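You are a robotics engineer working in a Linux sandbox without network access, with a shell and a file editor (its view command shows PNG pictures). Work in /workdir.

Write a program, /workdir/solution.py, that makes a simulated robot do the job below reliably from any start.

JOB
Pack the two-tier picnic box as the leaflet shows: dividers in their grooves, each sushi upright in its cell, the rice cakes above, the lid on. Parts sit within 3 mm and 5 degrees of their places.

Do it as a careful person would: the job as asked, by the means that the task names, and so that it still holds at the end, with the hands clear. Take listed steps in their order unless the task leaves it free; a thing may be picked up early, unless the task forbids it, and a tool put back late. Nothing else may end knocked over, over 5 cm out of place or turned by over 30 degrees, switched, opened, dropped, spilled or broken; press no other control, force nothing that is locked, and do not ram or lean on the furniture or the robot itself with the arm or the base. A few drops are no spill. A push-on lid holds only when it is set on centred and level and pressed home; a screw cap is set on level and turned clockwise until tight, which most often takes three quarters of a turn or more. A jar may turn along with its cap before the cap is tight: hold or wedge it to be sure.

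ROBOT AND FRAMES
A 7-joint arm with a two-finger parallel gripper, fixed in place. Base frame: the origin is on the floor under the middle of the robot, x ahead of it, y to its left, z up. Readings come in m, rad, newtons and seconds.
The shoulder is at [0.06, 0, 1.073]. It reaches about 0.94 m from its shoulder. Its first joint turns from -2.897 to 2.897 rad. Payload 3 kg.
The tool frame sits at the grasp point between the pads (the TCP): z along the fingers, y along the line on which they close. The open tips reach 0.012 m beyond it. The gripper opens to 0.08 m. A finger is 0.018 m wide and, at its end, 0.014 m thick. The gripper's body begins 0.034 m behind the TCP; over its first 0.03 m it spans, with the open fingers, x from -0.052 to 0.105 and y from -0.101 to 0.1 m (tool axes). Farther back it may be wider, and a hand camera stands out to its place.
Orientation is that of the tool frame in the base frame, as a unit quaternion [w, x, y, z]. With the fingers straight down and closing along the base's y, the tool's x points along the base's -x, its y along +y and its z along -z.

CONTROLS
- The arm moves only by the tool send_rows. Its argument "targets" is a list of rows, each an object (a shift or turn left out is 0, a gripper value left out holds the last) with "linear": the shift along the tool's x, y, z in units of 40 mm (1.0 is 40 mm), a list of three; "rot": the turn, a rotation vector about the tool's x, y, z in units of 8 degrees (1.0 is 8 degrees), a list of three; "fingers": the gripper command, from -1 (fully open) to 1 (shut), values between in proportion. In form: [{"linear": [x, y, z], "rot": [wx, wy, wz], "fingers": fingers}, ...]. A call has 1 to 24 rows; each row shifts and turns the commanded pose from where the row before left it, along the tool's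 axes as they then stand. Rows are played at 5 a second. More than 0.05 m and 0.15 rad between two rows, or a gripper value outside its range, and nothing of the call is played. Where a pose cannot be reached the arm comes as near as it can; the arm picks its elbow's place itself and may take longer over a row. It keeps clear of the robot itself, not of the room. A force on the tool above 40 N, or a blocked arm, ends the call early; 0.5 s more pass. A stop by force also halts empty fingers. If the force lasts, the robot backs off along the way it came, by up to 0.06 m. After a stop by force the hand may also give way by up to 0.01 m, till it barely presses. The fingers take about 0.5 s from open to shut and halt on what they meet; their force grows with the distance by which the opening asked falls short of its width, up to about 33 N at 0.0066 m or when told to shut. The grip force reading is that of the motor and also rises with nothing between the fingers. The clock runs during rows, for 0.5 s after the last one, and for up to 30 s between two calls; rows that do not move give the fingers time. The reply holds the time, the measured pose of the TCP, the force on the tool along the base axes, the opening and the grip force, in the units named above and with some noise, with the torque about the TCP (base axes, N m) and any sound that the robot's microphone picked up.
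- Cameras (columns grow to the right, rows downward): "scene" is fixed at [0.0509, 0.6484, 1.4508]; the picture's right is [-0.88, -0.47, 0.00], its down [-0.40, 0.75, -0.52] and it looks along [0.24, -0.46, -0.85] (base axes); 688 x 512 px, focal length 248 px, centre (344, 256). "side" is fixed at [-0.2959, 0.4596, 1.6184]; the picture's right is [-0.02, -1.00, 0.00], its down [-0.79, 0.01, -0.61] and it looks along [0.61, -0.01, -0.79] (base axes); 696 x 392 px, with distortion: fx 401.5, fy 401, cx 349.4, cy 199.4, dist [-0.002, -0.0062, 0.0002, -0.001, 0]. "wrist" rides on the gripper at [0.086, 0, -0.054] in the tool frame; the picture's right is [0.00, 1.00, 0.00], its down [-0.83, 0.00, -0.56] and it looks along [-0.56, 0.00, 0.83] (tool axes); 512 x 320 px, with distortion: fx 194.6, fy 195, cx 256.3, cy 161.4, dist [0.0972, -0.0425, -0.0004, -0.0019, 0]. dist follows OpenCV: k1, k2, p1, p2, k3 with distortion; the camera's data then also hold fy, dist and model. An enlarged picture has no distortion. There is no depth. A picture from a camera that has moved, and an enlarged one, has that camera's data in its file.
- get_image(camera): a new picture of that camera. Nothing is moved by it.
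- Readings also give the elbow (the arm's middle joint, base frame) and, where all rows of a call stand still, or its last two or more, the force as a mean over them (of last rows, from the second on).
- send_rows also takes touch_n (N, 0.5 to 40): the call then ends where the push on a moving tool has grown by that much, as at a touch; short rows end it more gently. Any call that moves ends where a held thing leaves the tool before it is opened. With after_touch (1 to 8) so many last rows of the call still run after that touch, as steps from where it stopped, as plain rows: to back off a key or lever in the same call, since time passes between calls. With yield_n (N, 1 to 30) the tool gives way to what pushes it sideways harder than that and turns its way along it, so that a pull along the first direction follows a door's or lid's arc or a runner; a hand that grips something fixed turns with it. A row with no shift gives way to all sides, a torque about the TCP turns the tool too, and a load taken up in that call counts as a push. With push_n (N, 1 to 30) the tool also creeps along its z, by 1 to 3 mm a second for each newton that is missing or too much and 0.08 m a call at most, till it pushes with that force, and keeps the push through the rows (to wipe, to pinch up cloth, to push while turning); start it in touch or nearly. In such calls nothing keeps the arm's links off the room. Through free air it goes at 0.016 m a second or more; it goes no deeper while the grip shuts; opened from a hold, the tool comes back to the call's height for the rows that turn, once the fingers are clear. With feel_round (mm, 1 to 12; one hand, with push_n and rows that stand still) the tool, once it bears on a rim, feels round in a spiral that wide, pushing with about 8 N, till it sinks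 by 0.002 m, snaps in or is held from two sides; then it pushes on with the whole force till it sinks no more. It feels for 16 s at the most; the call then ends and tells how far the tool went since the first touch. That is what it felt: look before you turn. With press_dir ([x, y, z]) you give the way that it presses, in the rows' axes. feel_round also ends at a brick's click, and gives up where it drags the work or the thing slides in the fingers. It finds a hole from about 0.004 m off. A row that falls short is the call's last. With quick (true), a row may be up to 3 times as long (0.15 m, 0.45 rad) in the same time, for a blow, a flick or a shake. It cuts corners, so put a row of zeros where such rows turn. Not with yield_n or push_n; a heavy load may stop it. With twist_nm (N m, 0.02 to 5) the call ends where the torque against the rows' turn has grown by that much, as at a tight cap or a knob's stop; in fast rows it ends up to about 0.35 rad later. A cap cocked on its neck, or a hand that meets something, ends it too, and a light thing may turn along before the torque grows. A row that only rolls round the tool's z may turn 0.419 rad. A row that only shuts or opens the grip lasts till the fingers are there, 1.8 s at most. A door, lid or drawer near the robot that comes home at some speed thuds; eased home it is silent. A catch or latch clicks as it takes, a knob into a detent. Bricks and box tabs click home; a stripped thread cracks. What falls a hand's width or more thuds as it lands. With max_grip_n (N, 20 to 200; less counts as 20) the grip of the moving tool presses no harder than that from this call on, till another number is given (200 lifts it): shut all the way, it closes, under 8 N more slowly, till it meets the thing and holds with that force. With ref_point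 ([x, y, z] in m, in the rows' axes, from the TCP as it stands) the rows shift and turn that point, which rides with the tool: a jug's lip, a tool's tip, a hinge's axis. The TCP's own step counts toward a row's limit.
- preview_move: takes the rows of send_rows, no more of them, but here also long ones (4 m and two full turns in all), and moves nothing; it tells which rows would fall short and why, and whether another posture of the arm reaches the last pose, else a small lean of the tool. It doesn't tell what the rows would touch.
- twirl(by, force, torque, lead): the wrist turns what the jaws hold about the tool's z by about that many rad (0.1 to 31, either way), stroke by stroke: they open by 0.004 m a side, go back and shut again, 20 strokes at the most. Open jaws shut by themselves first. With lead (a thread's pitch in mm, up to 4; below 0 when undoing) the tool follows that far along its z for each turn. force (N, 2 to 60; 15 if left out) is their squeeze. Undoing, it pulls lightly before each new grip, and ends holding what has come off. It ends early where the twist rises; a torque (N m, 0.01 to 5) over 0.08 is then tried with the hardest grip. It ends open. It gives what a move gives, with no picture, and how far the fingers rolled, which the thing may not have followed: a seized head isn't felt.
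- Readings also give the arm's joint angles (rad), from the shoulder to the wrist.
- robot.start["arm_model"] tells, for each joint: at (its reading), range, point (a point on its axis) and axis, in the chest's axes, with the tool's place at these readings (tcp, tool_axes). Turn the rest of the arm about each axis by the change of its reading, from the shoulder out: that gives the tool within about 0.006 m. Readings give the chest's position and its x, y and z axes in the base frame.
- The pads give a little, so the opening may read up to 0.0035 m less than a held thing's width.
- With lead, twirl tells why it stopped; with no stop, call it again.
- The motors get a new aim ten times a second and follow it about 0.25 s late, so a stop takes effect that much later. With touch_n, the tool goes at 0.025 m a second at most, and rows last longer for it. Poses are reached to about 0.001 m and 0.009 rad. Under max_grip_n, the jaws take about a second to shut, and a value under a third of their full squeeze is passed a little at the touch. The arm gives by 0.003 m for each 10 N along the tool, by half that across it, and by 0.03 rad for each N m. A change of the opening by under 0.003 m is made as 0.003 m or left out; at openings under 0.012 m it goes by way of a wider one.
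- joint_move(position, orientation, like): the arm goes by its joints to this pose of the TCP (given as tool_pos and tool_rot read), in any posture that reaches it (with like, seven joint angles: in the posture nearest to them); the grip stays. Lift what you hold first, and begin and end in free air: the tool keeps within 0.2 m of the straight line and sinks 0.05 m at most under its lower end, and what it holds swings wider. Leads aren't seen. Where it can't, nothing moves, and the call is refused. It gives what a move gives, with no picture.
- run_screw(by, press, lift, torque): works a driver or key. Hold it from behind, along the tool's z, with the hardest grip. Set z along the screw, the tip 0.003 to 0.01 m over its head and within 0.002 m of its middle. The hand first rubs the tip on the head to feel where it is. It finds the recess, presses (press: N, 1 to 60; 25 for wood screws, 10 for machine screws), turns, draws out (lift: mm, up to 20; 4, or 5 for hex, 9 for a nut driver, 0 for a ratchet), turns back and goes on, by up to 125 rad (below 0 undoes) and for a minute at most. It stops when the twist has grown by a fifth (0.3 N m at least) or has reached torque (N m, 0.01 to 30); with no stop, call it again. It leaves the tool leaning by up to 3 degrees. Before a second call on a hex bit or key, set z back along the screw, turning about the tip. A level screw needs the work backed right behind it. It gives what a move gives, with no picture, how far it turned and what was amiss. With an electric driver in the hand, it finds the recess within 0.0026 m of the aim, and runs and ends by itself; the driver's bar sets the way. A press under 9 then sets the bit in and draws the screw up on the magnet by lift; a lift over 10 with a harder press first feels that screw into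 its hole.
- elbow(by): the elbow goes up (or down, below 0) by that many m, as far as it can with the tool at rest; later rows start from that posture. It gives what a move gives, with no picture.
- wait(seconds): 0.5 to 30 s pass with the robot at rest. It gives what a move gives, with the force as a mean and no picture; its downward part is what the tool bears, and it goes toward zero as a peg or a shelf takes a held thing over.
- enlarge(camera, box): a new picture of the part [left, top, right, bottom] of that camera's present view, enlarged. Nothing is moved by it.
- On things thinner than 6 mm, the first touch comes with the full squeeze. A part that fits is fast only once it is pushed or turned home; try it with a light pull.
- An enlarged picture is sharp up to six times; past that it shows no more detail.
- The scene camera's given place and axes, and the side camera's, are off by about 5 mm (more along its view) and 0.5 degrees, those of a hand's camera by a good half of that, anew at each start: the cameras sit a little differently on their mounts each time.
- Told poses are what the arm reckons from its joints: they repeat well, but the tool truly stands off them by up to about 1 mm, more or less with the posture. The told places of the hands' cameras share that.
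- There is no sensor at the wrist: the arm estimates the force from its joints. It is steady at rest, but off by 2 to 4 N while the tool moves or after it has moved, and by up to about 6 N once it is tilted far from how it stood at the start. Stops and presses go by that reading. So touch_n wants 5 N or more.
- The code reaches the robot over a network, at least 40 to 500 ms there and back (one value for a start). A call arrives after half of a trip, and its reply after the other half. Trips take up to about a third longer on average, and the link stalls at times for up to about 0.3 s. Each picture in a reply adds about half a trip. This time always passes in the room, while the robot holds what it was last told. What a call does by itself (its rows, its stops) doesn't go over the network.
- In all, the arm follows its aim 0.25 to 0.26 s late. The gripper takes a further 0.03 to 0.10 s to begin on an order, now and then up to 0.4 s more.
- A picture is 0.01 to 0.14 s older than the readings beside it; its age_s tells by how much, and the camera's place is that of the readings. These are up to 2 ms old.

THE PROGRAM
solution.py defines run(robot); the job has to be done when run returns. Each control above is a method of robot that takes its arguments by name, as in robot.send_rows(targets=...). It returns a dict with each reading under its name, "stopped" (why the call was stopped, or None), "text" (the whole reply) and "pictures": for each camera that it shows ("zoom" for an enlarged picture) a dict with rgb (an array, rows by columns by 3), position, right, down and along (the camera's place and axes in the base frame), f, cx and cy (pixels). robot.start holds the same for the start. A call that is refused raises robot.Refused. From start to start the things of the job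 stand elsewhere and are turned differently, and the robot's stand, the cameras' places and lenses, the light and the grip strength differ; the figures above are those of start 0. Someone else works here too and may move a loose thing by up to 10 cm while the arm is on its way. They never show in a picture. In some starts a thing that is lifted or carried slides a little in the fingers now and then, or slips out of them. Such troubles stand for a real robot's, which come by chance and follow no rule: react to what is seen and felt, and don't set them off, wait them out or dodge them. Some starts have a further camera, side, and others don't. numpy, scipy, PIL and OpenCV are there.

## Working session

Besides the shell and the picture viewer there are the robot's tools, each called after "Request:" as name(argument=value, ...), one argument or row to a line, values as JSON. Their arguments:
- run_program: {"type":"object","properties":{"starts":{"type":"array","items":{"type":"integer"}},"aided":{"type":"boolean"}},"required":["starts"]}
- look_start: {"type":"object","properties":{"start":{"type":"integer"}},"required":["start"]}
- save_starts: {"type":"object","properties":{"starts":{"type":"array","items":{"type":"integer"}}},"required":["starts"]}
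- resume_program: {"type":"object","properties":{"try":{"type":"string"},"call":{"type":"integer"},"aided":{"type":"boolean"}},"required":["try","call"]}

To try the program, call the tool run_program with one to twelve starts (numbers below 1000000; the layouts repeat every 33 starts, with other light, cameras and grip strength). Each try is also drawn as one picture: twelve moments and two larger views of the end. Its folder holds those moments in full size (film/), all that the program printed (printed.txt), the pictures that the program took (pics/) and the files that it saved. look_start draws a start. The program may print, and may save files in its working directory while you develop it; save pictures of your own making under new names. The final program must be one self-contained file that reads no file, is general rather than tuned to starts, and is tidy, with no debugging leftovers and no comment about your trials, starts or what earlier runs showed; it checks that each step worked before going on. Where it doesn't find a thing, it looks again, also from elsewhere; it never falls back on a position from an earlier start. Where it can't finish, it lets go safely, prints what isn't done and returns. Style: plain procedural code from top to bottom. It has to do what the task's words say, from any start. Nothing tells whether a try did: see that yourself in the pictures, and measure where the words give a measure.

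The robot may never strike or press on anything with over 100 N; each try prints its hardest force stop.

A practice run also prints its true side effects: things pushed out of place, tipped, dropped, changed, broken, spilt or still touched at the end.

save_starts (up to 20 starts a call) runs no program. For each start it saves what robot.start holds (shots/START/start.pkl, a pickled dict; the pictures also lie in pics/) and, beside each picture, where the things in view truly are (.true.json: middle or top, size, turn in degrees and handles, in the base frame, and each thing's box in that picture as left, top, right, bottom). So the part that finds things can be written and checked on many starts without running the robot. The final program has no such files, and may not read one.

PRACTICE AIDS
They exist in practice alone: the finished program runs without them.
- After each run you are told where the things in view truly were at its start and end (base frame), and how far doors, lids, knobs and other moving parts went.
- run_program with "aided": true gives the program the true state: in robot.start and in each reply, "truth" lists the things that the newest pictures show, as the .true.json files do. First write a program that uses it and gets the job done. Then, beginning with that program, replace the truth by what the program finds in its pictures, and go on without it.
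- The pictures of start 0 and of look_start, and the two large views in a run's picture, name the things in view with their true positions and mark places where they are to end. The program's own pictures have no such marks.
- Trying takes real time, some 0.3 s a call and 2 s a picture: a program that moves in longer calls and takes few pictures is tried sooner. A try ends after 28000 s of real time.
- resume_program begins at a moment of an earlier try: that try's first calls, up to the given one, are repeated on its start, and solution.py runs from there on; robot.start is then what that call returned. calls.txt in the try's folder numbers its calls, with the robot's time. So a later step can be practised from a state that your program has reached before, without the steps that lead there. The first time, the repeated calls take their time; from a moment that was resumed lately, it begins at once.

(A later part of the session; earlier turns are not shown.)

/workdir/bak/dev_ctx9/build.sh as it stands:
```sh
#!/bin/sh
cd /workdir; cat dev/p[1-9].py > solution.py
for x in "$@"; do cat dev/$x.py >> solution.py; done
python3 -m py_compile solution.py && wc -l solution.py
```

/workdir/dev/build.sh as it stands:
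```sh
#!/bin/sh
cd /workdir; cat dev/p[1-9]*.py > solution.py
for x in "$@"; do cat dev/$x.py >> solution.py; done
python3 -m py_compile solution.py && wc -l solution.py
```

```bash
cd /workdir && dev/build.sh && wc -l solution.py dev/p*.py && python3 dev/sm.py -q 038_start1 038_start4 038_start9 038_start13 038_start45
```

```text
2287 solution.py
  2287 solution.py
   206 dev/p1.py
   271 dev/p2.py
   183 dev/p3.py
   145 dev/p4.py
   242 dev/p5.py
   304 dev/p6.py
   186 dev/p6b.py
   750 dev/p7.py
  4574 total
## 038_start1
 POSTURE elbow [0.5 -0.1 -1.1 SHORT , approached as far as t POSTURE elbow [0.7 -0.1 -0.8 SHORT , approached as far as t POSTURE elbow [0.9 0.9 -0.9 SHORT , approached as far as t
c104 p38 short POSTURE elbow [-0.1 0.7 0.8 SHORT , approached as far as t
c161 p54 tuna POSTURE elbow [-0.5 0.6 1.1 SHORT , approached as far as t INJ !!c185 tuna is not in fingers; <p65 tuna t0 table z23>
c268 p85 salmon INJ !!c289 salmon is not in fingers; POSTURE elbow [1.6 0.1 -0.9 SHORT , approached as far as t bad.04 bad.10 <p106 salmon t0 table z12>
c325 p106 salmon INJ !!c348 salmon is not in fingers; <p117 salmon t0 table z12>
c400 p128 salmon bad.04 !!c406 salmon is not where it was; bad.04 bad.04 bad.04 bad.05 POSTURE elbow [0.2 0.8 1. SHORT , approached as far as t bad.04 bad.04 bad.20 bad.26 bad.38 POSTURE elbow [0.9 0.1 -1.3 SHORT , approached as far as t POSTURE elbow [0.3 0.2 -0.8 SHORT , approached as far as t !!c487 salmon is not to be found; POSTURE elbow [0.4 -0. -0.9 SHORT , approached as far as t bad.08 bad.09 bad.04 bad.26 bad.16 POSTURE elbow [0.5 0.1 -0.9 SHORT , approached as far as t !!c550 salmon is not to be found; POSTURE elbow [0.4 -0. -0.9 SHORT , approached as far as t bad.14 bad.10 bad.07 bad.25 bad.17 bad.04 bad.04 bad.04 !!c625 salmon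 is not to be found; POSTURE elbow [0.1 0.8 1. SHORT , approached as far as t bad.25 bad.07 POSTURE elbow [0.3 0.7 0.9 SHORT , approached as far as t bad.04 bad.04 bad.04 bad.04 bad.04 bad.22 POSTURE elbow [-0.4 0.7 1. SHORT , approached as far as t bad.33 !!c703 salmon is not to be found; bad.04 POSTURE elbow [1.6 0.1 -0.9 SHORT , approached as far as t bad.18 bad.11 bad.04 bad.21 bad.17 bad.04 bad.04 bad.04 !!c785 salmon is not to be found; bad.04 bad.04 bad.04 bad.10 POSTURE elbow [0.2 0.8 1. SHORT , approached as far as t bad.04 bad.04 bad.24 bad.18 !!c861 salmon is not to be found; bad.10 bad.04 bad.04 bad.23 bad.19 bad.06 POSTURE elbow [0.2 0.8 0.9 SHORT , approached as far as t bad.04 bad.04 POSTURE elbow [0.5 0.1 -0.8 SHORT , approached as far as t !!c935 salmon is not to be found; POSTURE elbow [0.4 -0. -0.8 SHORT , approached as far as t bad.21 bad.18 bad.04 bad.04 bad.04 bad.04 bad.32 bad.26 !!c1008 salmon is not to be found; bad.15 POSTURE elbow [0.2 0.8 1. SHORT , approached as far as t bad.04 bad.04 bad.20 bad.34 bad.04 bad.04 bad.19 !!c1082 salmon is not to be found; POSTURE elbow [0.2 1. 1.1 SHORT , approached as far as t bad.15 bad.05 bad.04 bad.04 bad.04 bad.12 bad.09 bad.04 bad.27 bad.18 !!c1165 salmon is not to be found; POSTURE elbow [-0.2 0.2 0.8 SHORT , approached as far as t bad.09 POSTURE elbow [0.2 0.9 1.1 SHORT , approached as far as t bad.04 bad.04 bad.22 bad.29 bad.04 bad.04 bad.18 !!c1239 salmon is not to be found; give_up !! END real 2673 cpu 212
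## 038_start4
 POSTURE elbow [0.6 -0.1 -0.9 SHORT , approached as far as t
c102 p38 short POSTURE elbow [1.5 0.5 -0.9 SHORT , approached as far as t drag POSTURE elbow [1.6 0.6 -1. SHORT , approached as far as t
c170 p56 tuna INJ !!c194 tuna is not in fingers; <p67 tuna t0 table z12>
c283 p87 salmon POSTURE elbow [0.3 0.2 0.9 SHORT , approached as far as t INJ !!c306 salmon is not in fingers; <p98 salmon t128 table z13> restage put_away
c337 p100 tuna POSTURE elbow [0.7 1. 0.8 SHORT , approached as far as t drag
c353 p106 salmon INJ !!c375 salmon is not in fingers; <p117 salmon t17 table z14>
c427 p128 salmon bad.45 !!c433 salmon is not where it was; bad.04 bad.04 POSTURE elbow [1.9 0.9 -0.9 SHORT , approached as far as t bad.04 bad.04 bad.41 POSTURE elbow [1.6 0.6 -1. SHORT , approached as far as t bad.20 bad.24 POSTURE elbow [0.8 -0.1 -0.9 SHORT , approached as far as t !!c503 salmon is not to be found; POSTURE elbow [0.7 0.2 -0.9 SHORT , approached as far as t POSTURE elbow [1.6 0.6 -0.9 SHORT , approached as far as t bad.04 bad.04 bad.19 bad.26 bad.40 bad.04 bad.04 !!c572 salmon is not to be found; bad.04 bad.04 bad.04 bad.23 bad.25 bad.44 POSTURE elbow [1.2 -0.1 -1.2 SHORT , approached as far as t !!c635 salmon is not to be found; POSTURE elbow [0.9 0.2 -1.1 SHORT , approached as far as t POSTURE elbow [1.5 0.8 -1.1 SHORT , approached as far as t bad.16 bad.04 bad.04 bad.04 POSTURE elbow [0.8 -0. -0.9 SHORT , approached as far as t POSTURE elbow [0.7 0.2 -0.9 SHORT , approached as far as t bad.04 bad.04 !!c703 salmon is not to be found; bad.04 bad.04 bad.04 bad.04 POSTURE elbow [2.5 0.1 -0.9 SHORT , approached as far as t POSTURE elbow [1.8 -0.1 -1.4 SHORT , approached as far as t POSTURE elbow [1.8 0.2 -1.4 SHORT , approached as far as t POSTURE elbow [1.1 0.2 -0.8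 SHORT , approached as far as t bad.24 bad.29 bad.26 POSTURE elbow [1.6 0.8 -1. SHORT , approached as far as t POSTURE elbow [0.7 -0. -0.8 SHORT , approached as far as t !!c775 salmon is not to be found; bad.04 POSTURE elbow [1.7 -0.1 -1.2 SHORT , approached as far as t POSTURE elbow [1.4 0.2 -1.1 SHORT , approached as far as t bad.20 bad.33 !!c826 salmon is not to be found; bad.29 bad.30 bad.04 bad.04 bad.04 POSTURE elbow [1.5 -0.5 -1.5 SHORT , approached as far as t POSTURE elbow [0.9 0.2 -1.1 SHORT , approached as far as t bad.04 bad.04 !!c896 salmon is not to be found; bad.04 bad.04 bad.04 bad.04 bad.04 POSTURE elbow [1.3 0. -1. SHORT , approached as far as t POSTURE elbow [1.6 0.1 -1.1 SHORT , approached as far as t bad.28 bad.40 bad.39 POSTURE elbow [1.7 0.9 -1.1 SHORT , approached as far as t POSTURE elbow [0.8 -0. -0.9 SHORT , approached as far as t !!c970 salmon is not to be found; POSTURE elbow [0.7 0.1 -0.9 SHORT , approached as far as t POSTURE elbow [1.5 0.5 -0.9 SHORT , approached as far as t bad.24 bad.41 bad.30 bad.04 POSTURE elbow [1.9 0.8 -0.8 SHORT , approached as far as t bad.04 bad.04 POSTURE elbow [0.9 -0.1 -1. SHORT , approached as far as t POSTURE elbow [0.8 0.2 -1. SHORT , approached as far as t bad.04 !!c1044 salmon is not to be found; bad.29 POSTURE elbow [2.2 -0. -1.2 SHORT , approached as far as t POSTURE elbow [1.9 0. -1. SHORT , approached as far as t bad.04 POSTURE elbow [2. 1. -0.9 SHORT , approached as far as t bad.04 bad.04 bad.24 bad.47 bad.31 POSTURE elbow [0.7 -0.1 -0.8 SHORT , approached as far as t !!c1116 salmon is not to be found; POSTURE elbow [0.6 0.1 -0.8 SHORT , approached as far as t POSTURE elbow [1.6 0.3 -1. SHORT , approached as far as t POSTURE elbow [1.4 0.1 -0.9 SHORT , approached as far as t bad.19 bad.32 POSTURE elbow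 [1.5 0.8 -0.9 SHORT , approached as far as t bad.04 bad.04 bad.04 POSTURE elbow [1.4 -0.2 -1.4 SHORT , approached as far as t POSTURE joint_move [1. -0.6 bad.04 bad.04 !!c1192 salmon is not to be found; give_up !! END real 2544 cpu 187
## 038_start9
 POSTURE elbow [0.3 -0.1 -0.9 SHORT , approached as far as t
c127 p46 short POSTURE elbow [-0.2 0.5 0.8 SHORT , approached as far as t
c186 p63 tuna INJ !!c209 tuna is not in fingers; <p74 tuna t0 table z23>
c224 p76 tuna POSTURE elbow [1.3 0.5 -0.8 SHORT , approached as far as t drag
c267 p87 salmon INJ !!c289 salmon is not in fingers; <p98 salmon t0 table z12>
c376 p118 plum INJ !!c396 plum is not in fingers; <p129 plum t0 table z12>
c442 p138 cucumber INJ !!c466 cucumber is not in fingers; <p149 cucumber t0 table z13>
c508 p158 cucumber INJ !!c529 cucumber is not in fingers; POSTURE elbow [0. 0.1 0.9 SHORT , approached as far as t POSTURE elbow [-0.1 0.1 1. SHORT , approached as far as t POSTURE elbow [0.1 0.3 0.8 SHORT , approached as far as t <p169 cucumber t0 table z22>
c582 p180 egg POSTURE elbow [-0.2 -0.1 1.1 SHORT , approached as far as t INJ !!c609 egg is not in fingers; POSTURE elbow [-0.4 0.9 1.1 SHORT , approached as far as t <p196 egg t98 table z15> restage put_away
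c652 p200 tuna POSTURE elbow [1.4 0.5 -0.8 SHORT , approached as far as t drag
c679 p214 egg INJ !!c701 egg is not in fingers; <p225 egg t0 table z13>
c780 p243 upper INJ !!c794 upper is not in fingers; <p252 upper t19 table z59> put_away
c974 p306 green INJ !!c998 green is not in fingers; <p317 green t166 table z14> restage put_away
c1057 p327 green bad.29 !!c1063 green is not where it was; POSTURE elbow [0.5 0.1 -0.9 SHORT , approached as far as t !!c1098 green is not to be found; !!c1134 green is not to be found; POSTURE elbow [1. 0.6 -0.9 SHORT , approached as far as t !!c1170 green is not to be found; !!c1205 green is not to be found; !!c1241 green is not to be found; POSTURE elbow [1. 0.6 -0.9 SHORT , approached as far as t !!c1276 green is not to be found; POSTURE elbow [1. 0.6 -1. SHORT , approached as far as t !!c1312 green is not to be found; !!c1347 green is not to be found; !!c1382 green is not to be found; give_up !! END real 2831 cpu 115
## 038_start13
 POSTURE elbow [0.5 -0.1 -1.1 SHORT , approached as far as t POSTURE elbow [0.7 -0. -0.8 SHORT , approached as far as t POSTURE elbow [0.7 -0.1 -1.3 SHORT , approached as far as t POSTURE elbow [0.9 -0.1 -1. SHORT , approached as far as t
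c45 p21 long POSTURE elbow [1.3 -0.1 -0.8 SHORT , approached as far as t
c182 p57 tuna POSTURE elbow [0.2 0.2 0.9 SHORT , approached as far as t POSTURE elbow [0.2 0.2 0.8 SHORT , approached as far as t
c249 p75 salmon INJ !!c270 salmon is not in fingers; <p86 salmon t34 table z17>
c288 p90 salmon !!c321 salmon does not sit right; <p104 salmon t0 tier[-58 47 24]> landed
c472 p145 cucumber !!c490 cucumber is not in fingers; <p155 cucumber t0 table z22>
c501 p155 cucumber INJ !!c522 cucumber is not in fingers; <p166 cucumber t28 table z17>
c655 p197 upper POSTURE elbow [0.7 1. -0.8 SHORT , approached as far as t INJ !!c671 upper is not in fingers; <p206 upper t1 table z23>
c797 p235 pink !!c799 pink is not where it was;
c840 p247 green INJ !!c864 green is not in fingers; <p258 green t0 table z22>
c913 p269 green INJ !!c937 green is not in fingers; <p280 green t0 table z13>
c990 p295 lid INJ !!c1007 lid is not in fingers; <p304 lid t45 table z72> put_away POSTURE elbow [-1.1 1.3 1.2 SHORT , approached as far as t
c1040 p306 pink POSTURE elbow [0.1 1. 0.9 SHORT , approached as far as t
c1061 p316 lid !! END real 2025 cpu 59
## 038_start45
 POSTURE elbow [0.6 -0.1 -1.1 SHORT , approached as far as t
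c145 p47 tuna POSTURE elbow [0.6 0.7 0.8 SHORT , approached as far as t
c178 p56 tuna INJ !!c200 tuna is not in fingers; <p67 tuna t0 table z13>
c290 p89 salmon restage put_away
c350 p104 plum INJ !!c374 plum is not in fingers; <p115 plum t0 table z12>
c448 p136 cucumber INJ !!c472 cucumber is not in fingers; <p147 cucumber t0 table z22>
c557 p167 egg INJ !!c580 egg is not in fingers; <p178 egg t0 table z25>
c753 p230 pink INJ !!c777 pink is not in fingers; <p241 pink t0 tier[-40 39 71]> landed
c914 p276 lid INJ !!c931 lid is not in fingers; <p285 lid t2 table z15>
c942 p285 lid !! END real 1997 cpu 46
```

```bash
cd /workdir && cat dev/p7.py
```

```text
# ---------------------------------------------------------------- planning grips

@dataclass
class Grip:
    cost: float
    tool: np.ndarray        # the tool's pose in the thing's frame
    wide: float             # the openings for coming near, for holding and for letting go
    hold: float
    release: float


@dataclass
class Target:
    host: object            # a tier, or None for the table
    place: np.ndarray       # in the host's frame
    level: float = 0.0      # how far above the place the finger tips have to stay


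# Each shape of food: the height at which it is held, and the three openings, in mm.
FOOD_GRIPS = {'dome': (14, 48, 31.6, 37), 'roll': (20, 48, 31.6, 37), 'cake': (10, 58, 41.2, 48)}

# A divider is held this far (mm) from one end, which then lies right under the camera.
CAMERA_ASIDE = 86
LEANS = np.array([hand(0, lean * DEG) for lean in range(-26, 55, 2)])


def grip_at(cost, point, contact, rotation, openings):
    """A grip that has a point of the thing at a contact point of the tool (both in mm)."""
    return Grip(cost, pose((point - rotation @ contact) * MM, rotation), *np.array(openings) * MM)


def list_grips(kind):
    grips, leans = [], np.array([0, -6, 6, -12, 12, -18, 18, -24, 24]) * DEG
    if kind in FOOD:
        waist, *openings = FOOD_GRIPS[FOOD[kind][2]]
        steep = np.array([side * angle for angle in range(32, 170, 8) for side in (1, -1)]) * DEG
        for lean, aside, depth in product(np.r_[leans, steep], (0, 4, -4), (8, 5)):
            cost = 0.1 * abs(aside) + 0.1 * (8 - depth) + 0.3 * abs(lean)
            grips.append(grip_at(cost, [0, 0, waist], [aside, 0, depth], hand(0, lean), openings))
    elif kind in DIVIDER_LENGTH:
        for lean in leans:
            point = [CAMERA_ASIDE - DIVIDER_LENGTH[kind] / 2 / MM, 0, 24]
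            grips.append(grip_at(abs(lean), point, [0, 0, 0], hand(0, lean), (14, 0, 12)))
    elif kind == 'lid':
        for lean in leans:
            grips.append(grip_at(abs(lean), [0, 0, 19], [0, 0, 5], hand(0, lean), (34, 0, 26)))
            grips.append(grip_at(abs(lean) + 1, [0, 0, 19], [0, 0, 5], hand(np.pi / 2, lean), (76, 0, 72)))
    else:
        for (x, y, cost), way, lean, roll in product(((0, -80.5, 0), (-92.5, 0, 0.3)), (1, -1), leans, (0, 4, 8)):
            along = np.array([-y, x, 0]) / np.hypot(x, y)
            rotation = turn(along * roll * DEG) @ hand(bearing(way * along), lean)
            grips.append(grip_at(cost + 2 * abs(lean) + 0.2 * roll, [x, y, 44], [0, 0, 2], rotation, (22, 0, 16)))
    roomy = [grip for grip in grips
             if box_distance(hand_boxes(grip.wide)[4:], apply(inverse(grip.tool), SURFACES[kind])) > 4 * MM]
    return sorted(roomy, key=lambda grip: grip.cost)


GRIPS = {kind: list_grips(kind) for kind in SURFACES}


def odd_food_grips(thing):
    """Shallow and slanting grips, for a piece of food that lies where there is little room."""
    back = inverse(thing.place)
    body, middle = apply(thing.place, BODIES[FOOD[thing.kind][2]]) - centre(thing), centre(thing)
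    for heading, lean, roll in product(range(0, 360, 10), (0, 15, -15, 30, 45), (0, 10, -10)):
        rotation = hand(heading * DEG, lean * DEG) @ turn([roll * DEG, 0, 0])
        local = body @ rotation
        for aside, depth in product({0, 6 * np.sign(lean)}, (8, 11, 14, 17, 20)):
            points = local + np.array([aside, 0, depth]) * MM
            points = points[(np.abs(points[:, 0]) < 8.5 * MM) & (points[:, 2] < 10.5 * MM)]
            if len(points) < 4 or np.ptp(points[:, 1]) < np.ptp(local[:, 1]) - 2.2 * MM:
                continue
            left, right = (points[side * points[:, 1] > (side * points[:, 1]).max() - 0.8 * MM] for side in (1, -1))
            width, skew = np.ptp(points[:, 1]), angle_between(left.mean(0) - right.mean(0), np.array([0, 1, 0]))
            if skew < 17 * DEG:
                offset = np.array([aside * MM, (left[:, 1].max() + right[:, 1].min()) / -2, depth * MM])
                cost = 2 + 0.3 * (np.ptp(local[:, 1]) - width) / MM + 0.12 * depth + 6 * skew
                yield Grip(cost, back @ pose(middle - rotation @ offset, rotation),
                           width + 6 * MM, width - 1.4 * MM, width + 4 * MM)


def odd_divider_grips():
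    """Grips on a fallen divider: by its faces from above or below, which rights it, or by its edges."""
    for along, lean in product((0, 15, -15, 30, -30, 45, -45, 60, -60), np.array([0, 10, -10, 20, -20]) * DEG):
        cost = abs(along) / 30 + 2 * abs(lean)
        for roll, depth in product((0, 12, -12, 24, -24), (12, 8)):
            for height, over, extra in ((23.6 - depth, 0, 0), (depth, 180, 6)):
                rotation = turn([(over + roll) * DEG, 0, 0]) @ hand(0, lean)
                yield grip_at(cost + extra + abs(roll) / 20 + 4 / depth, [along, 0, height], [0, 0, 12], rotation, (20, 0, 12))
        for side in (1, -1) if abs(lean) < 15 * DEG else ():
            rotation = turn([side * np.pi / 2, 0, 0]) @ hand(0, lean)
            yield grip_at(cost + 3, [along, 0, 11.8], [9 * np.sign(lean), 0, 14.5], rotation, (32, 0, 27))


def likenesses(kind):
    """The turns about the upright that leave a thing as it is."""
    return np.array([pose([0, 0, 0], spin(angle * DEG)) for angle in range(0, 360, 4 if kind in FOOD else 180)])


def target_place(target):
    return target.place if target.host is None else target.host.place @ target.place


def set_poses(kind, target, grip):
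    """Tool poses that set a thing on its target, and their costs; food may be let go a little above it."""
    place = target_place(target)
    tools = pose(place[:3, 3], np.eye(3)) @ likenesses(kind) @ pose([0, 0, 0], place[:3, :3]) @ grip
    if kind not in FOOD:
        return tools, np.zeros(len(tools))
    least = max(0.5 * MM, place[2, 3] + target.level - lowest(tools[0], hand_boxes(0.04)[:1]))
    drops = np.repeat(least + np.array([0, 2, 5, 9]) * MM, len(tools))
    tools = np.tile(tools, (4, 1, 1))
    tools[:, 2, 3] += drops
    return tools, 0.25 * drops / MM


def hindrances(thing, target):
    """The points that the hand has to keep clear of at a target."""
    passed = things('long', 'short') if target.level else []
    return around(obstacles(thing, *passed), target_place(target)[:3, 3])


def surroundings(thing):
    """The points that the hand has to keep clear of at a thing, with the board that raised food may lie on."""
    points, middle = around(obstacles(thing), centre(thing)), centre(thing)
    if thing.kind in FOOD and apply(thing.place, SURFACES[thing.kind])[:, 2].min() > now.table + 2 * MM:
        return np.vstack([points, sheet_points([45 * MM] * 2, now.table + 9 * MM, 5 * MM) + middle * [1, 1, 0]])
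    return points


def plan(thing, target):
    """The best way to take a thing so that it can be set on its target, as (cost, its pose, grip)."""
    here, there = surroundings(thing), hindrances(thing, target)
    places, best = thing.place @ likenesses(thing.kind), (np.inf, None, None)
    for grip in GRIPS[thing.kind]:
        tools, costs = set_poses(thing.kind, target, grip.tool)
        easiest = grip.cost + np.min(strain(tools) + costs)
        if easiest >= best[0]:
            continue
        cost, index = best_tool(places @ grip.tool, 0, grip.wide, here, 5 * MM, MM, best[0] - easiest)
        if index is not None:
            total = best_tool(tools, costs + cost + grip.cost, grip.release, there, 3.5 * MM, 0.8 * MM, best[0])[0]
            best = min(best, (total, places[index], grip), key=lambda option: option[0])
    return best


# ---------------------------------------------------------------- taking and setting down

def backed(tool, distance):
    return nudged(tool, [0, 0, -distance, 0, 0, 0])


def rise(height):
    follow([within_reach(tool) for tool in line(now.tool, raised(now.tool, height), 0.015)])


def drop_held():
    """Note that the held thing has left the fingers."""
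    thing, now.held = now.held, None
    relocate(thing, pose([*(now.tool @ inverse(now.grip))[:2, 3], now.table], thing.place[:3, :3]))
    thing.astray = True
    raise Trouble(f'the {thing.kind} piece is not in the fingers')


def check_grip():
    """See whether the held thing is still there, and how it sits in the fingers."""
    thing, edges, spread = now.held, model(now.held.kind), FREE / 4
    if now.opening < MM:
        drop_held()
    picture = take(apply(carried(), hull(thing.kind, 10 * MM)))
    if thing.kind in FOOD:
        spread = [3 * MM, 0.3 * MM, 3 * MM, 0, 8 * DEG, 0]
        if abs(now.grip[2, 1]) < 0.05:
            edges = squashed_model(thing.kind, now.opening + 0.5 * MM)
    elif thing.kind in DIVIDER_LENGTH:
        spread = [0, 0.3 * MM, 0, 0, 0, 0.5 * DEG]
    place, share = fit([picture], edges, carried(), spread, np.r_[10 * MM, FINE])
    if thing.kind in FOOD:
        if share < 0.35 and overlap([picture], thing.kind, carried(), True) < 0.5:
            drop_held()
        change = inverse(carried()) @ place
        if share < 0.6 or length(apply(change, FOOD_MIDDLE) - FOOD_MIDDLE) < 4.5 * MM and tilt(change) < 14 * DEG:
            return
    if share > 0.35:
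        now.grip = inverse(place) @ now.tool


def match_end(tier):
    """Measure the held divider's near end against the tier's wall beneath it."""
    side = np.sign(apply(now.grip, now.mount[:3, 3])[0])
    end, half = np.array([side * DIVIDER_LENGTH[now.held.kind] / 2, 0, DIVIDER_HEIGHT - 2 * MM]), side * np.array([0, MM, 0])
    picture = take(apply(carried(), end + slab([18 * MM] * 2, -35 * MM, 0)))
    place = fit([picture], lambda eye: [edge(end - half, end + half, 'yellowness', 0.1 * MM)], carried(),
                [5 * MM, 0, 0, 0, 0, 0], FINE)[0]
    now.grip = inverse(place) @ now.tool
    cover(picture, apply(place, hull(now.held.kind, MM)), picture.open_view, 0)
    relocate(tier, fit([picture], tier_edges, tier.place, [2 * MM, 2 * MM, 0, 0, 0, 0], FINE[1:])[0])


def square_up():
    """Stand the held divider on its rack again, which levels it in the fingers."""
    tool = now.held.home @ now.grip
    travel(raised(tool, 0.05))
    follow(line(now.tool, raised(tool, -2 * MM), 0.004), touch_n=10)
    rise(0.05)


def close_softly(grip):
    """Shut the fingers just enough to bear a piece of food."""
    for tighter in np.array([0, 0.5, 1, 1.5, 2.2, 3]) * MM:
        set_opening(grip.hold - tighter)
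        squeezes = [now.robot.wait(seconds=0.5)['gripper_force'] for _ in range(3)]
        keep(now.robot.wait(seconds=0.5))
        if np.mean([*squeezes, now.squeeze]) > 0.3:
            return
        set_opening(grip.release)
    follow(line(now.tool, backed(now.tool, 0.04), 0.015))
    raise Trouble('the fingers find nothing to hold')


def reach_in(thing, tool):
    """Bring the open fingers down round a thing."""
    touch = 8 + 10 * angle_between(tool[:3, 2], -UP)
    if not follow(line(now.tool, backed(tool, 0.025), 0.02)) and not follow(line(now.tool, tool, 0.005), touch_n=touch):
        settle(tool)
    if miss(tool)[0] > 2 * MM:
        follow(line(now.tool, backed(tool, 0.04), 0.015))
        raise Trouble(f'the fingers meet something beside the {thing.kind} piece')


def hold(thing, grip):
    """Shut the fingers on a thing and lift it."""
    if thing.kind in FOOD:
        close_softly(grip)
    else:
        set_opening(grip.hold)
    thing.host, now.held, now.grip, now.release = None, thing, inverse(thing.place) @ now.tool, grip.release
    if thing.kind in FOOD and abs(now.grip[2, 1]) < 0.05:
        now.grip[:3, 3] -= now.grip[:3, 1] * (now.grip[:3, 1] @ now.grip[:3, 3])
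    if thing.kind in DIVIDER_LENGTH and thing.astray:
        axis = np.round(now.grip[:3, 1])
        now.grip[:3, :3] = turn(shortest_turn(now.grip[:3, 1], axis)) @ now.grip[:3, :3]
        contact = apply(grip.tool, [0, 0, 12 * MM])
        now.grip[:3, 3] = contact - now.grip[:3, 2] * 12 * MM
    rise(0.035)
    check_grip()


def pick(thing, place, grip, pictures):
    """Take a thing, after a last look from just above it."""
    travel(backed(place @ grip.tool, 0.04), grip.wide)
    if not thing.astray:
        last, edges = look(thing), model(thing.kind)
        if fit([last], edges, place, np.zeros(6), FINE[1:2])[1] < 0.4:
            raise Trouble(f'the {thing.kind} piece is not where it was')
        place = fit([*pictures, last], edges, place, [5 * MM] * 3 + [0] * 3 if thing.kind in FOOD else FLAT / 4, FINE[1:])[0]
        thing.home = place
    relocate(thing, place)
    reach_in(thing, place @ grip.tool)
    hold(thing, grip)


def set_pose(target):
    """The best tool pose for setting the held thing on its target."""
    tools, costs = set_poses(now.held.kind, target, now.grip)
    index = best_tool(tools, costs, now.release, hindrances(now.held, target), 3.5 * MM, 0.3 * MM, spare=0)[1]
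    if index is None:
        raise Trouble(f'the {now.held.kind} piece cannot be set down as it is held')
    return tools[index]


def let_go():
    relocate(now.held, carried())
    now.held = None
    if set_opening(now.release):
        set_opening(now.release)
    follow([within_reach(tool) for tool in line(now.tool, backed(now.tool, 0.012), 0.006)])
    rise(0.05)


def hover(target):
    """Bring the held thing just over its target, and make sure of both."""
    def over():
        tool = set_pose(target)
        bottom = apply(tool @ inverse(now.grip), SURFACES[now.held.kind])[:, 2].min()
        rim = now.table + 0.035 if target.host is None else target.host.place[2, 3] + TIER_HEIGHT
        return raised(tool, rim + (14 * MM if now.held.kind in FOOD else 20 * MM) - bottom)

    if now.held.kind in FOOD or target.host is None:
        travel(over())
    if target.host is not None and not (now.held.kind in FOOD and unmoved(target.host)):
        track(target.host, over())
        travel(over())
    check_grip()
    if now.held.kind in DIVIDER_LENGTH and target.host is not None:
        match_end(target.host)


def set_down(target):
    """Carry the held thing to its target and let it go there."""
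    thing, kind = now.held, now.held.kind
    for aside in np.array([0, 0, 1, -1, 2, -2]) * MM:
        hover(target)
        tool = nudged(set_pose(target), [0, aside * (kind not in FOOD), 0, 0, 0, 0])
        above = within_reach(raised(tool, now.tool[2, 3] - tool[2, 3] - 5 * MM))
        if kind in FOOD:
            stopped = follow(line(now.tool, above, 0.01) + line(above, tool, 0.005), touch_n=8) or settle(tool, 0.3 * MM)
            seated = miss(tool)[0] < 2 * MM
        else:
            settle(above)
            stopped = (follow(line(now.tool, raised(tool, 6 * MM), 0.003), touch_n=10)
                       or follow(line(now.tool, raised(tool, -8 * MM), 0.0015), touch_n=10))
            slack = 2.5 * MM if kind in BOX else 5 * MM if target.host is None else 8 * MM
            seated = stopped and now.tool[2, 3] - tool[2, 3] < slack
        if seated:
            let_go()
            offset = inverse(target_place(target)) @ thing.place
            relocate(thing, target_place(target) if kind not in FOOD else raised(thing.place, -offset[2, 3]))
< truncated lines 321-425 >
...urn([np.pi / 2, 0, 0]))
    tools = np.array([half @ rest @ twin @ now.grip for half, twin in product(lid_halves(lid), likenesses(thing.kind))])
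    index = best_tool(tools, 0, FULL_OPENING, around(obstacles(lid), centre(lid)), 0.02, 2 * MM)[1]
    if index is None:
        raise Trouble('the handle of the lid is out of reach')
    travel(raised(tools[index], 0.03))
    check_grip()
    follow(line(now.tool, raised(tools[index], -9 * MM), 0.002), touch_n=6)
    follow([raised(now.tool, 0.8 * MM)])
    let_go()


def push_upright(thing, lid):
    """Push the foot of a leaning divider up to the lid's handle, and take it by its upper edge."""
    half = max(lid_halves(lid), key=lambda half: apply(inverse(half), centre(thing))[1])
    along = apply(inverse(half), centre(thing))[0]
    rotations = [hand(heading, lean * DEG) for heading, lean in product((0, np.pi), (0, 6, -6, 12, -12))]
    tools = np.array([half @ pose([along, -21 * MM, 1.3 * MM - lowest(pose([0, 0, 0], rotation), hand_boxes(0)[:1])], rotation)
                      for rotation in rotations])
    points = around(obstacles(lid, thing), centre(lid))
    index = best_tool(tools, 0, 0.06, np.vstack([points, points - 28 * MM * half[:3, 1]]), 0.02, 2 * MM)[1]
    if index is None:
        raise Trouble('the handle of the lid is out of reach')

    def at(aside, height):
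        return pose(tools[index][:3, 3] + (aside * half[:3, 1] + height * UP) * MM, tools[index][:3, :3])

    travel(at(26, 35), 0.06)
    follow(line(now.tool, at(26, -4), 0.003), touch_n=6)
    level = (now.tool - at(26, 0))[2, 3] / MM + 1.3
    for aside, height, step in ((26, 0, 2), (0, 0, 3), (4, 0, 2), (4, 18.5, 6), (28.5, 18.5, 8)):
        follow(line(now.tool, at(aside, level + height), step * MM))
    thing.place = facing(half @ pose([along, 7.5 * MM, 0], np.eye(3)), thing.place[:3, 1])
    hold(thing, Grip(0, inverse(thing.place) @ now.tool, 0.06, 0, 12 * MM))


def right_divider(thing):
    """Take the next step toward standing a fallen divider on its rack."""
    lid = things('lid')[0]
    local = apply(inverse(lid.place), centre(thing))
    if tilt(thing.place) < 50 * DEG and np.all(np.abs(local - [0, 0, 21 * MM]) < np.array([25, 22, 7]) * MM):
        examine(lid)
        push_upright(thing, lid)
        return put_away()
    roll = np.arctan2(thing.place[2, 1], thing.place[2, 2])
    if abs(abs(roll) - np.pi / 2) < 15 * DEG:
        thing.place = turned_about_middle(thing.kind, thing.place, [np.sign(roll) * np.pi / 2 - roll, 0, 0])
    place, grip = easiest_grip(thing, odd_divider_grips(), thing.place[None])
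    if grip is None:
        return nudge(thing, 25 * MM)
    by_edges = abs(grip.tool[2, 1]) > 0.9
    if by_edges:
        examine(lid)
    tool = place @ grip.tool
    travel(backed(tool, 0.04), grip.wide)
    if by_edges:
        follow(line(now.tool, backed(tool, 0.012), 0.01))
        settle(backed(tool, 0.012))
        if follow(line(now.tool, backed(tool, -7 * MM), 0.002), touch_n=6):
            follow([raised(now.tool, 1.2 * MM)])
    else:
        reach_in(thing, tool)
    hold(thing, grip)
    if by_edges:
        tip_over_handle(lid)
    elif grip.tool[2, 2] < 0:
        put_away()
    else:
        lay_flat(lid)


def lay_flat(lid):
    """Set the held divider down aslant on the lid, so that it falls flat."""
    slant = pose([0, 45 * MM, 2 * MM], turn([-14 * DEG, 0, 0])) @ pose([0, 0, DIVIDER_HEIGHT], turn([np.pi, 0, 0]))
    tools = np.array([half @ slant @ twin @ now.grip for half, twin in product(lid_halves(lid), likenesses(now.held.kind))])
    index = best_tool(tools, 0, 0.04, around(obstacles(), centre(lid)), 0.01, 2 * MM)[1]
    if index is None:
        raise Trouble('the lid is out of reach')
    travel(raised(tools[index], 0.03))
    follow(line(now.tool, tools[index], 0.004), touch_n=8)
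    now.release = 0.03
    let_go()


# ---------------------------------------------------------------- the job

DIVIDER_TOP = 25.2 * MM
PATIENCE = 45

# The leaflet's steps: what goes in which tier, where (mm; x to the right, y to the back) and how turned.
STEPS = [
    ('long', 'lower', 0, 26, 8, 0), ('long', 'lower', 0, -26, 8, 0),
    ('short', 'lower', -30, 0, 8, 90), ('short', 'lower', 30, 0, 8, 90),
    ('tuna', 'lower', -60, -52, 8, 0), ('tuna', 'lower', 60, 52, 8, 0),
    ('salmon', 'lower', -60, 52, 8, 0), ('salmon', 'lower', 60, -52, 8, 0),
    ('plum', 'lower', 0, 0, 8, 0),
    ('cucumber', 'lower', -60, 0, 8, 0), ('cucumber', 'lower', 60, 0, 8, 0),
    ('egg', 'lower', 0, 52, 8, 0), ('egg', 'lower', 0, -52, 8, 0),
    ('upper', 'lower', 0, 0, 47, 0),
    ('plain', 'upper', 0, 0, 8, 90),
    ('pink', 'upper', -45, 37, 8, 0), ('pink', 'upper', -45, -37, 8, 0),
    ('green', 'upper', 45, 37, 8, 0), ('green', 'upper', 45, -37, 8, 0),
    ('lid', 'upper', 0, 0, 47, 0),
]


def step_target(step):
    kind, tier, x, y, z, angle = step
    level = DIVIDER_TOP if kind in FOOD and tier == 'lower' else 0.0
    return Target(things(tier)[0], pose(np.array([x, y, z]) * MM, spin(angle * DEG)), level)


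def open_steps():
    return [step for step in STEPS if step not in now.packed or not now.packed[step].checked]


def choose(kind):
    """The loose thing of this kind that is nearest to the robot."""
    if not loose(kind) and kind in DIVIDER_LENGTH:
        find_dividers()
    look_round(lambda: loose(kind))
    if not loose(kind):
        if kind not in DIVIDER_LENGTH:
            now.things.append(Thing(kind, pose(now.outline.mean(0), np.eye(3)), astray=True))
        raise Trouble(f'no {kind} piece is to be seen')
    return min(loose(kind), key=lambda thing: length(centre(thing) - now.shoulder))


def grooves_in_reach(place, but=()):
    """Whether the dividers that are left could be set into the lower tier if it stood so."""
    tier, known = things('lower')[0], now.things
    old, now.things = tier.place, [thing for thing in known if thing not in but]
    relocate(tier, place)
    reached = all(plan(loose(step[0])[0], step_target(step))[0] < 3.5 for step in STEPS[:4]
                  if step not in now.packed and loose(step[0]))
    now.things = known
    relocate(tier, old)
    return reached


def bring_near():
    """Shift the lower tier a little if its grooves are out of reach, clearing food out of the way."""
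    tier = things('lower')[0]
    if grooves_in_reach(tier.place):
        return
    toward, box, options = unit((now.shoulder - centre(tier)) * [1, 1, 0]), extent('lower')[None], []
    fixed = around(obstacles(*stack(tier), *things(*FOOD)), centre(tier), 0.25, 0.25)
    for shift, way, angle in product(np.arange(0, 100, 7.5) * MM, range(-60, 61, 20), range(-25, 26, 5)):
        place = pose(tier.place[:3, 3] + shift * spin(way * DEG) @ toward, spin(angle * DEG) @ tier.place[:3, :3])
        food = [thing for thing in loose(*FOOD) if box_distance(box, apply(inverse(place), [centre(thing)])) < 28 * MM]
        cost = abs(shift - 0.03) / 0.045 + abs(way) / 200 + abs(angle) / 60 + len(food) + 5 * (shift > 0.046)
        options.append((cost, place, food))
    for _, place, food in sorted(options, key=lambda option: option[0]):
        if (box_distance(box, apply(inverse(place), fixed)) > 9 * MM
                and all(grooves_in_reach(pose(place[:3, 3] - spare * toward, place[:3, :3]), food) for spare in (6 * MM, 0))
                and colour_share('wood', apply(place, ring_points(TIER_HALF + 5 * MM, 8 * MM, 4 * MM))) < 0.03):
            break
    else:
        raise Trouble('the lower tier cannot be brought within reach')
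    for thing in food:
        restage(thing, examine(thing))
        if thing.astray:
            raise Trouble(f'the {thing.kind} piece is in the way')
    pictures = examine(tier)
    target = Target(None, pose([*place[:2, 3], tier.place[2, 3]], place[:3, :3]))
    _, start, grip = plan(tier, target)
    if grip is None:
        raise Trouble('the lower tier cannot be taken')
    pick(tier, start, grip, pictures)
    set_down(target)
    examine(tier)


def inspect(thing, target):
    """Measure a thing that has been set in its place. Returns whether it shows as it should."""
    host, pictures = target.host, []
    headings = across(thing, (-30, 0, 30)) if thing.kind in DIVIDER_LENGTH else None
    for _ in range(1 if thing.kind in FOOD else 2):
        travel(viewpoint(centre(thing), 0.17 if thing.kind in FOOD else 0.25, 15 * DEG,
                         headings, pictures, [thing]), FULL_OPENING)
        pictures.append(look(host))
    if thing.kind not in (*TIERS, 'lid') and not refit(host, pictures):
        return False
    start, edges, spread = thing.place, model(thing.kind), [3 * MM] * 3 + [2 * DEG] * 3
    if thing.kind in FOOD:
        pictures, start = [look(thing, 14 * MM)], pose(start[:3, 3], np.eye(3))
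        edges, spread = packed_model(thing.kind), [10 * MM, 10 * MM, 0, 0, 0, 0]
    thing.place, share = fit(pictures, edges, start, spread, np.r_[10 * MM, FINE])
    return share > 0.5


def adjust(thing, target):
    """Check a thing in its place, and slide or press it home if it is a little off."""
    for attempt in range(5 if thing.kind in FOOD else 3):
        if not inspect(thing, target):
            break
        goal, box = target_place(target), corners(*extent(thing.kind))
        shift = (goal - thing.place)[:3, 3] * [1, 1, 0]
        proud = np.max((apply(thing.place, box) - apply(goal, box))[:, 2])
        top = extent(thing.kind)[1] * UP
        if thing.kind in FOOD:
            thing.checked = length(shift) < (1.7 * MM if attempt < 3 else 2.6 * MM)
        else:
            thing.checked = length(shift) < 2.2 * MM and proud < 2 * MM
        if thing.checked:
            thing.place = thing.place if thing.kind in FOOD else goal
            return
        if thing.kind in TIERS:
            axis = np.argmax(np.abs(shift @ thing.place[:3, :2]))
            top[axis] = TIER_RED_HALF[axis] * np.sign((now.shoulder - centre(thing)) @ thing.place[:3, axis])
        gain, depth = (1.2, 3.6 + 0.2 * attempt) if thing.kind in FOOD else (thing.kind in BOX, 3)
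        drag(thing, apply(thing.place, top), gain * shift, depth * MM)
        thing.place = goal
    now.packed = {step: other for step, other in now.packed.items() if other is not thing}
    thing.host, thing.astray = None, True
    raise Trouble(f'the {thing.kind} piece does not sit right')


def landed(thing):
    """Count a fallen thing as packed if it has come to lie in or, for food, near its place."""
    due, box = open_steps()[0], corners(*extent(thing.kind))
    for step in STEPS:
        if step[:2] == (thing.kind, due[1]) and step not in now.packed:
            target = step_target(step)
            if thing.kind in FOOD:
                offset = length(centre(thing) - apply(target_place(target), FOOD_MIDDLE))
                near, thing.checked = offset < 14 * MM and tilt(thing.place) < 15 * DEG, False
            else:
                place = facing(thing.place, target_place(target)[:3, 1])
                near = thing.checked = np.abs(apply(place, box) - apply(target_place(target), box)).max() < 2 * MM
            if near:
                place = pose([*thing.place[:2, 3], target_place(target)[2, 3]], np.eye(3))
                relocate(thing, place if thing.kind in FOOD else target_place(target))
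                thing.host, thing.astray, now.packed[step] = target.host, False, thing
                return True
    return False


def recover(thing):
    """Find a thing that has gone astray, and take the next step toward having it stand as usual."""
    last, pictures = centre(thing), seek(thing)
    placed, close = landed(thing), min(length((point - centre(things('lower')[0]))[:2]) for point in (last, centre(thing))) < 0.17
    if close and (thing.kind in FOOD or not placed):
        for (kind, tier, *_), other in now.packed.items():
            other.checked &= kind not in FOOD or tier == 'lower' and things('upper')[0].host is not None
    if placed:
        return
    if thing.kind in DIVIDER_LENGTH:
        right_divider(thing)
    elif thing.kind in FOOD and (over_box(centre(thing)) or tilt(thing.place) > 35 * DEG):
        restage(thing, pictures)
    elif thing.kind in FOOD:
        thing.astray = False
    elif thing.host is not None or tilt(thing.place) < 2 * DEG and thing.place[2, 3] < now.table + 12 * MM:
        level = pose(thing.place[:3, 3], spin(bearing(thing.place[:3, 0])))
        relocate(thing, fit(pictures, model(thing.kind), level, LEVEL, FINE)[0])
        thing.astray = False
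    else:
        _, place, grip = plan(thing, Target(None, thing.home))
        if grip is None:
            raise Trouble(f'the {thing.kind} piece cannot be taken')
        pick(thing, place, grip, pictures)
        put_away()


def pack(step):
    """Do one step of the leaflet, or check it anew."""
    target = step_target(step)
    if step not in now.packed:
        if step[0] in ('long', 'short'):
            bring_near()
        thing = choose(step[0])
        pictures = examine(thing)
        cost, place, grip = plan(thing, target)
        if thing.kind in FOOD and (tilt(thing.place) > 35 * DEG or cost > (np.inf if thing.home is not None else 11) or grip is None):
            return restage(thing, pictures)
        if grip is None:
            raise Trouble(f'the {thing.kind} piece cannot be taken')
        pick(thing, place, grip, pictures)
        set_down(target)
        now.packed[step] = thing
    adjust(now.packed[step], target)


def advance():
    """Do what is due: free the hand, see to what has gone astray, or go on with the leaflet."""
    strays = [thing for thing in now.things if thing.astray]
    if now.outline is None:
        survey()
    elif now.held is not None:
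        put_away()
    elif strays:
        recover(max(strays, key=lambda thing: centre(thing)[2]))
    else:
        pack(open_steps()[0])


def give_up():
    """Lower what is still held till it touches down, and let go."""
    if now.held is not None:
        follow(line(now.tool, raised(now.tool, now.table - now.tool[2, 3]), 0.005), touch_n=8)
        let_go()


def run(robot):
    now.packed, now.outline, now.held = {}, None, None
    effort = most = 0
    try:
        begin(robot)
        while open_steps():
            try:
                advance()
                effort += 1
            except (Trouble, robot.Refused) as trouble:
                effort += 4
                if effort > PATIENCE:
                    raise
                print(f'Trying again: {trouble}.')
            if len(STEPS) - len(open_steps()) > most:
                effort, most = 0, len(STEPS) - len(open_steps())
            elif effort > 2 * PATIENCE:
                raise Trouble('no headway is made')
    except (Trouble, robot.Refused) as trouble:
        print(f'Stopped: {trouble}. Not done: {", ".join(step[0] for step in open_steps())}.')
        give_up()
    rise(0.08)
```

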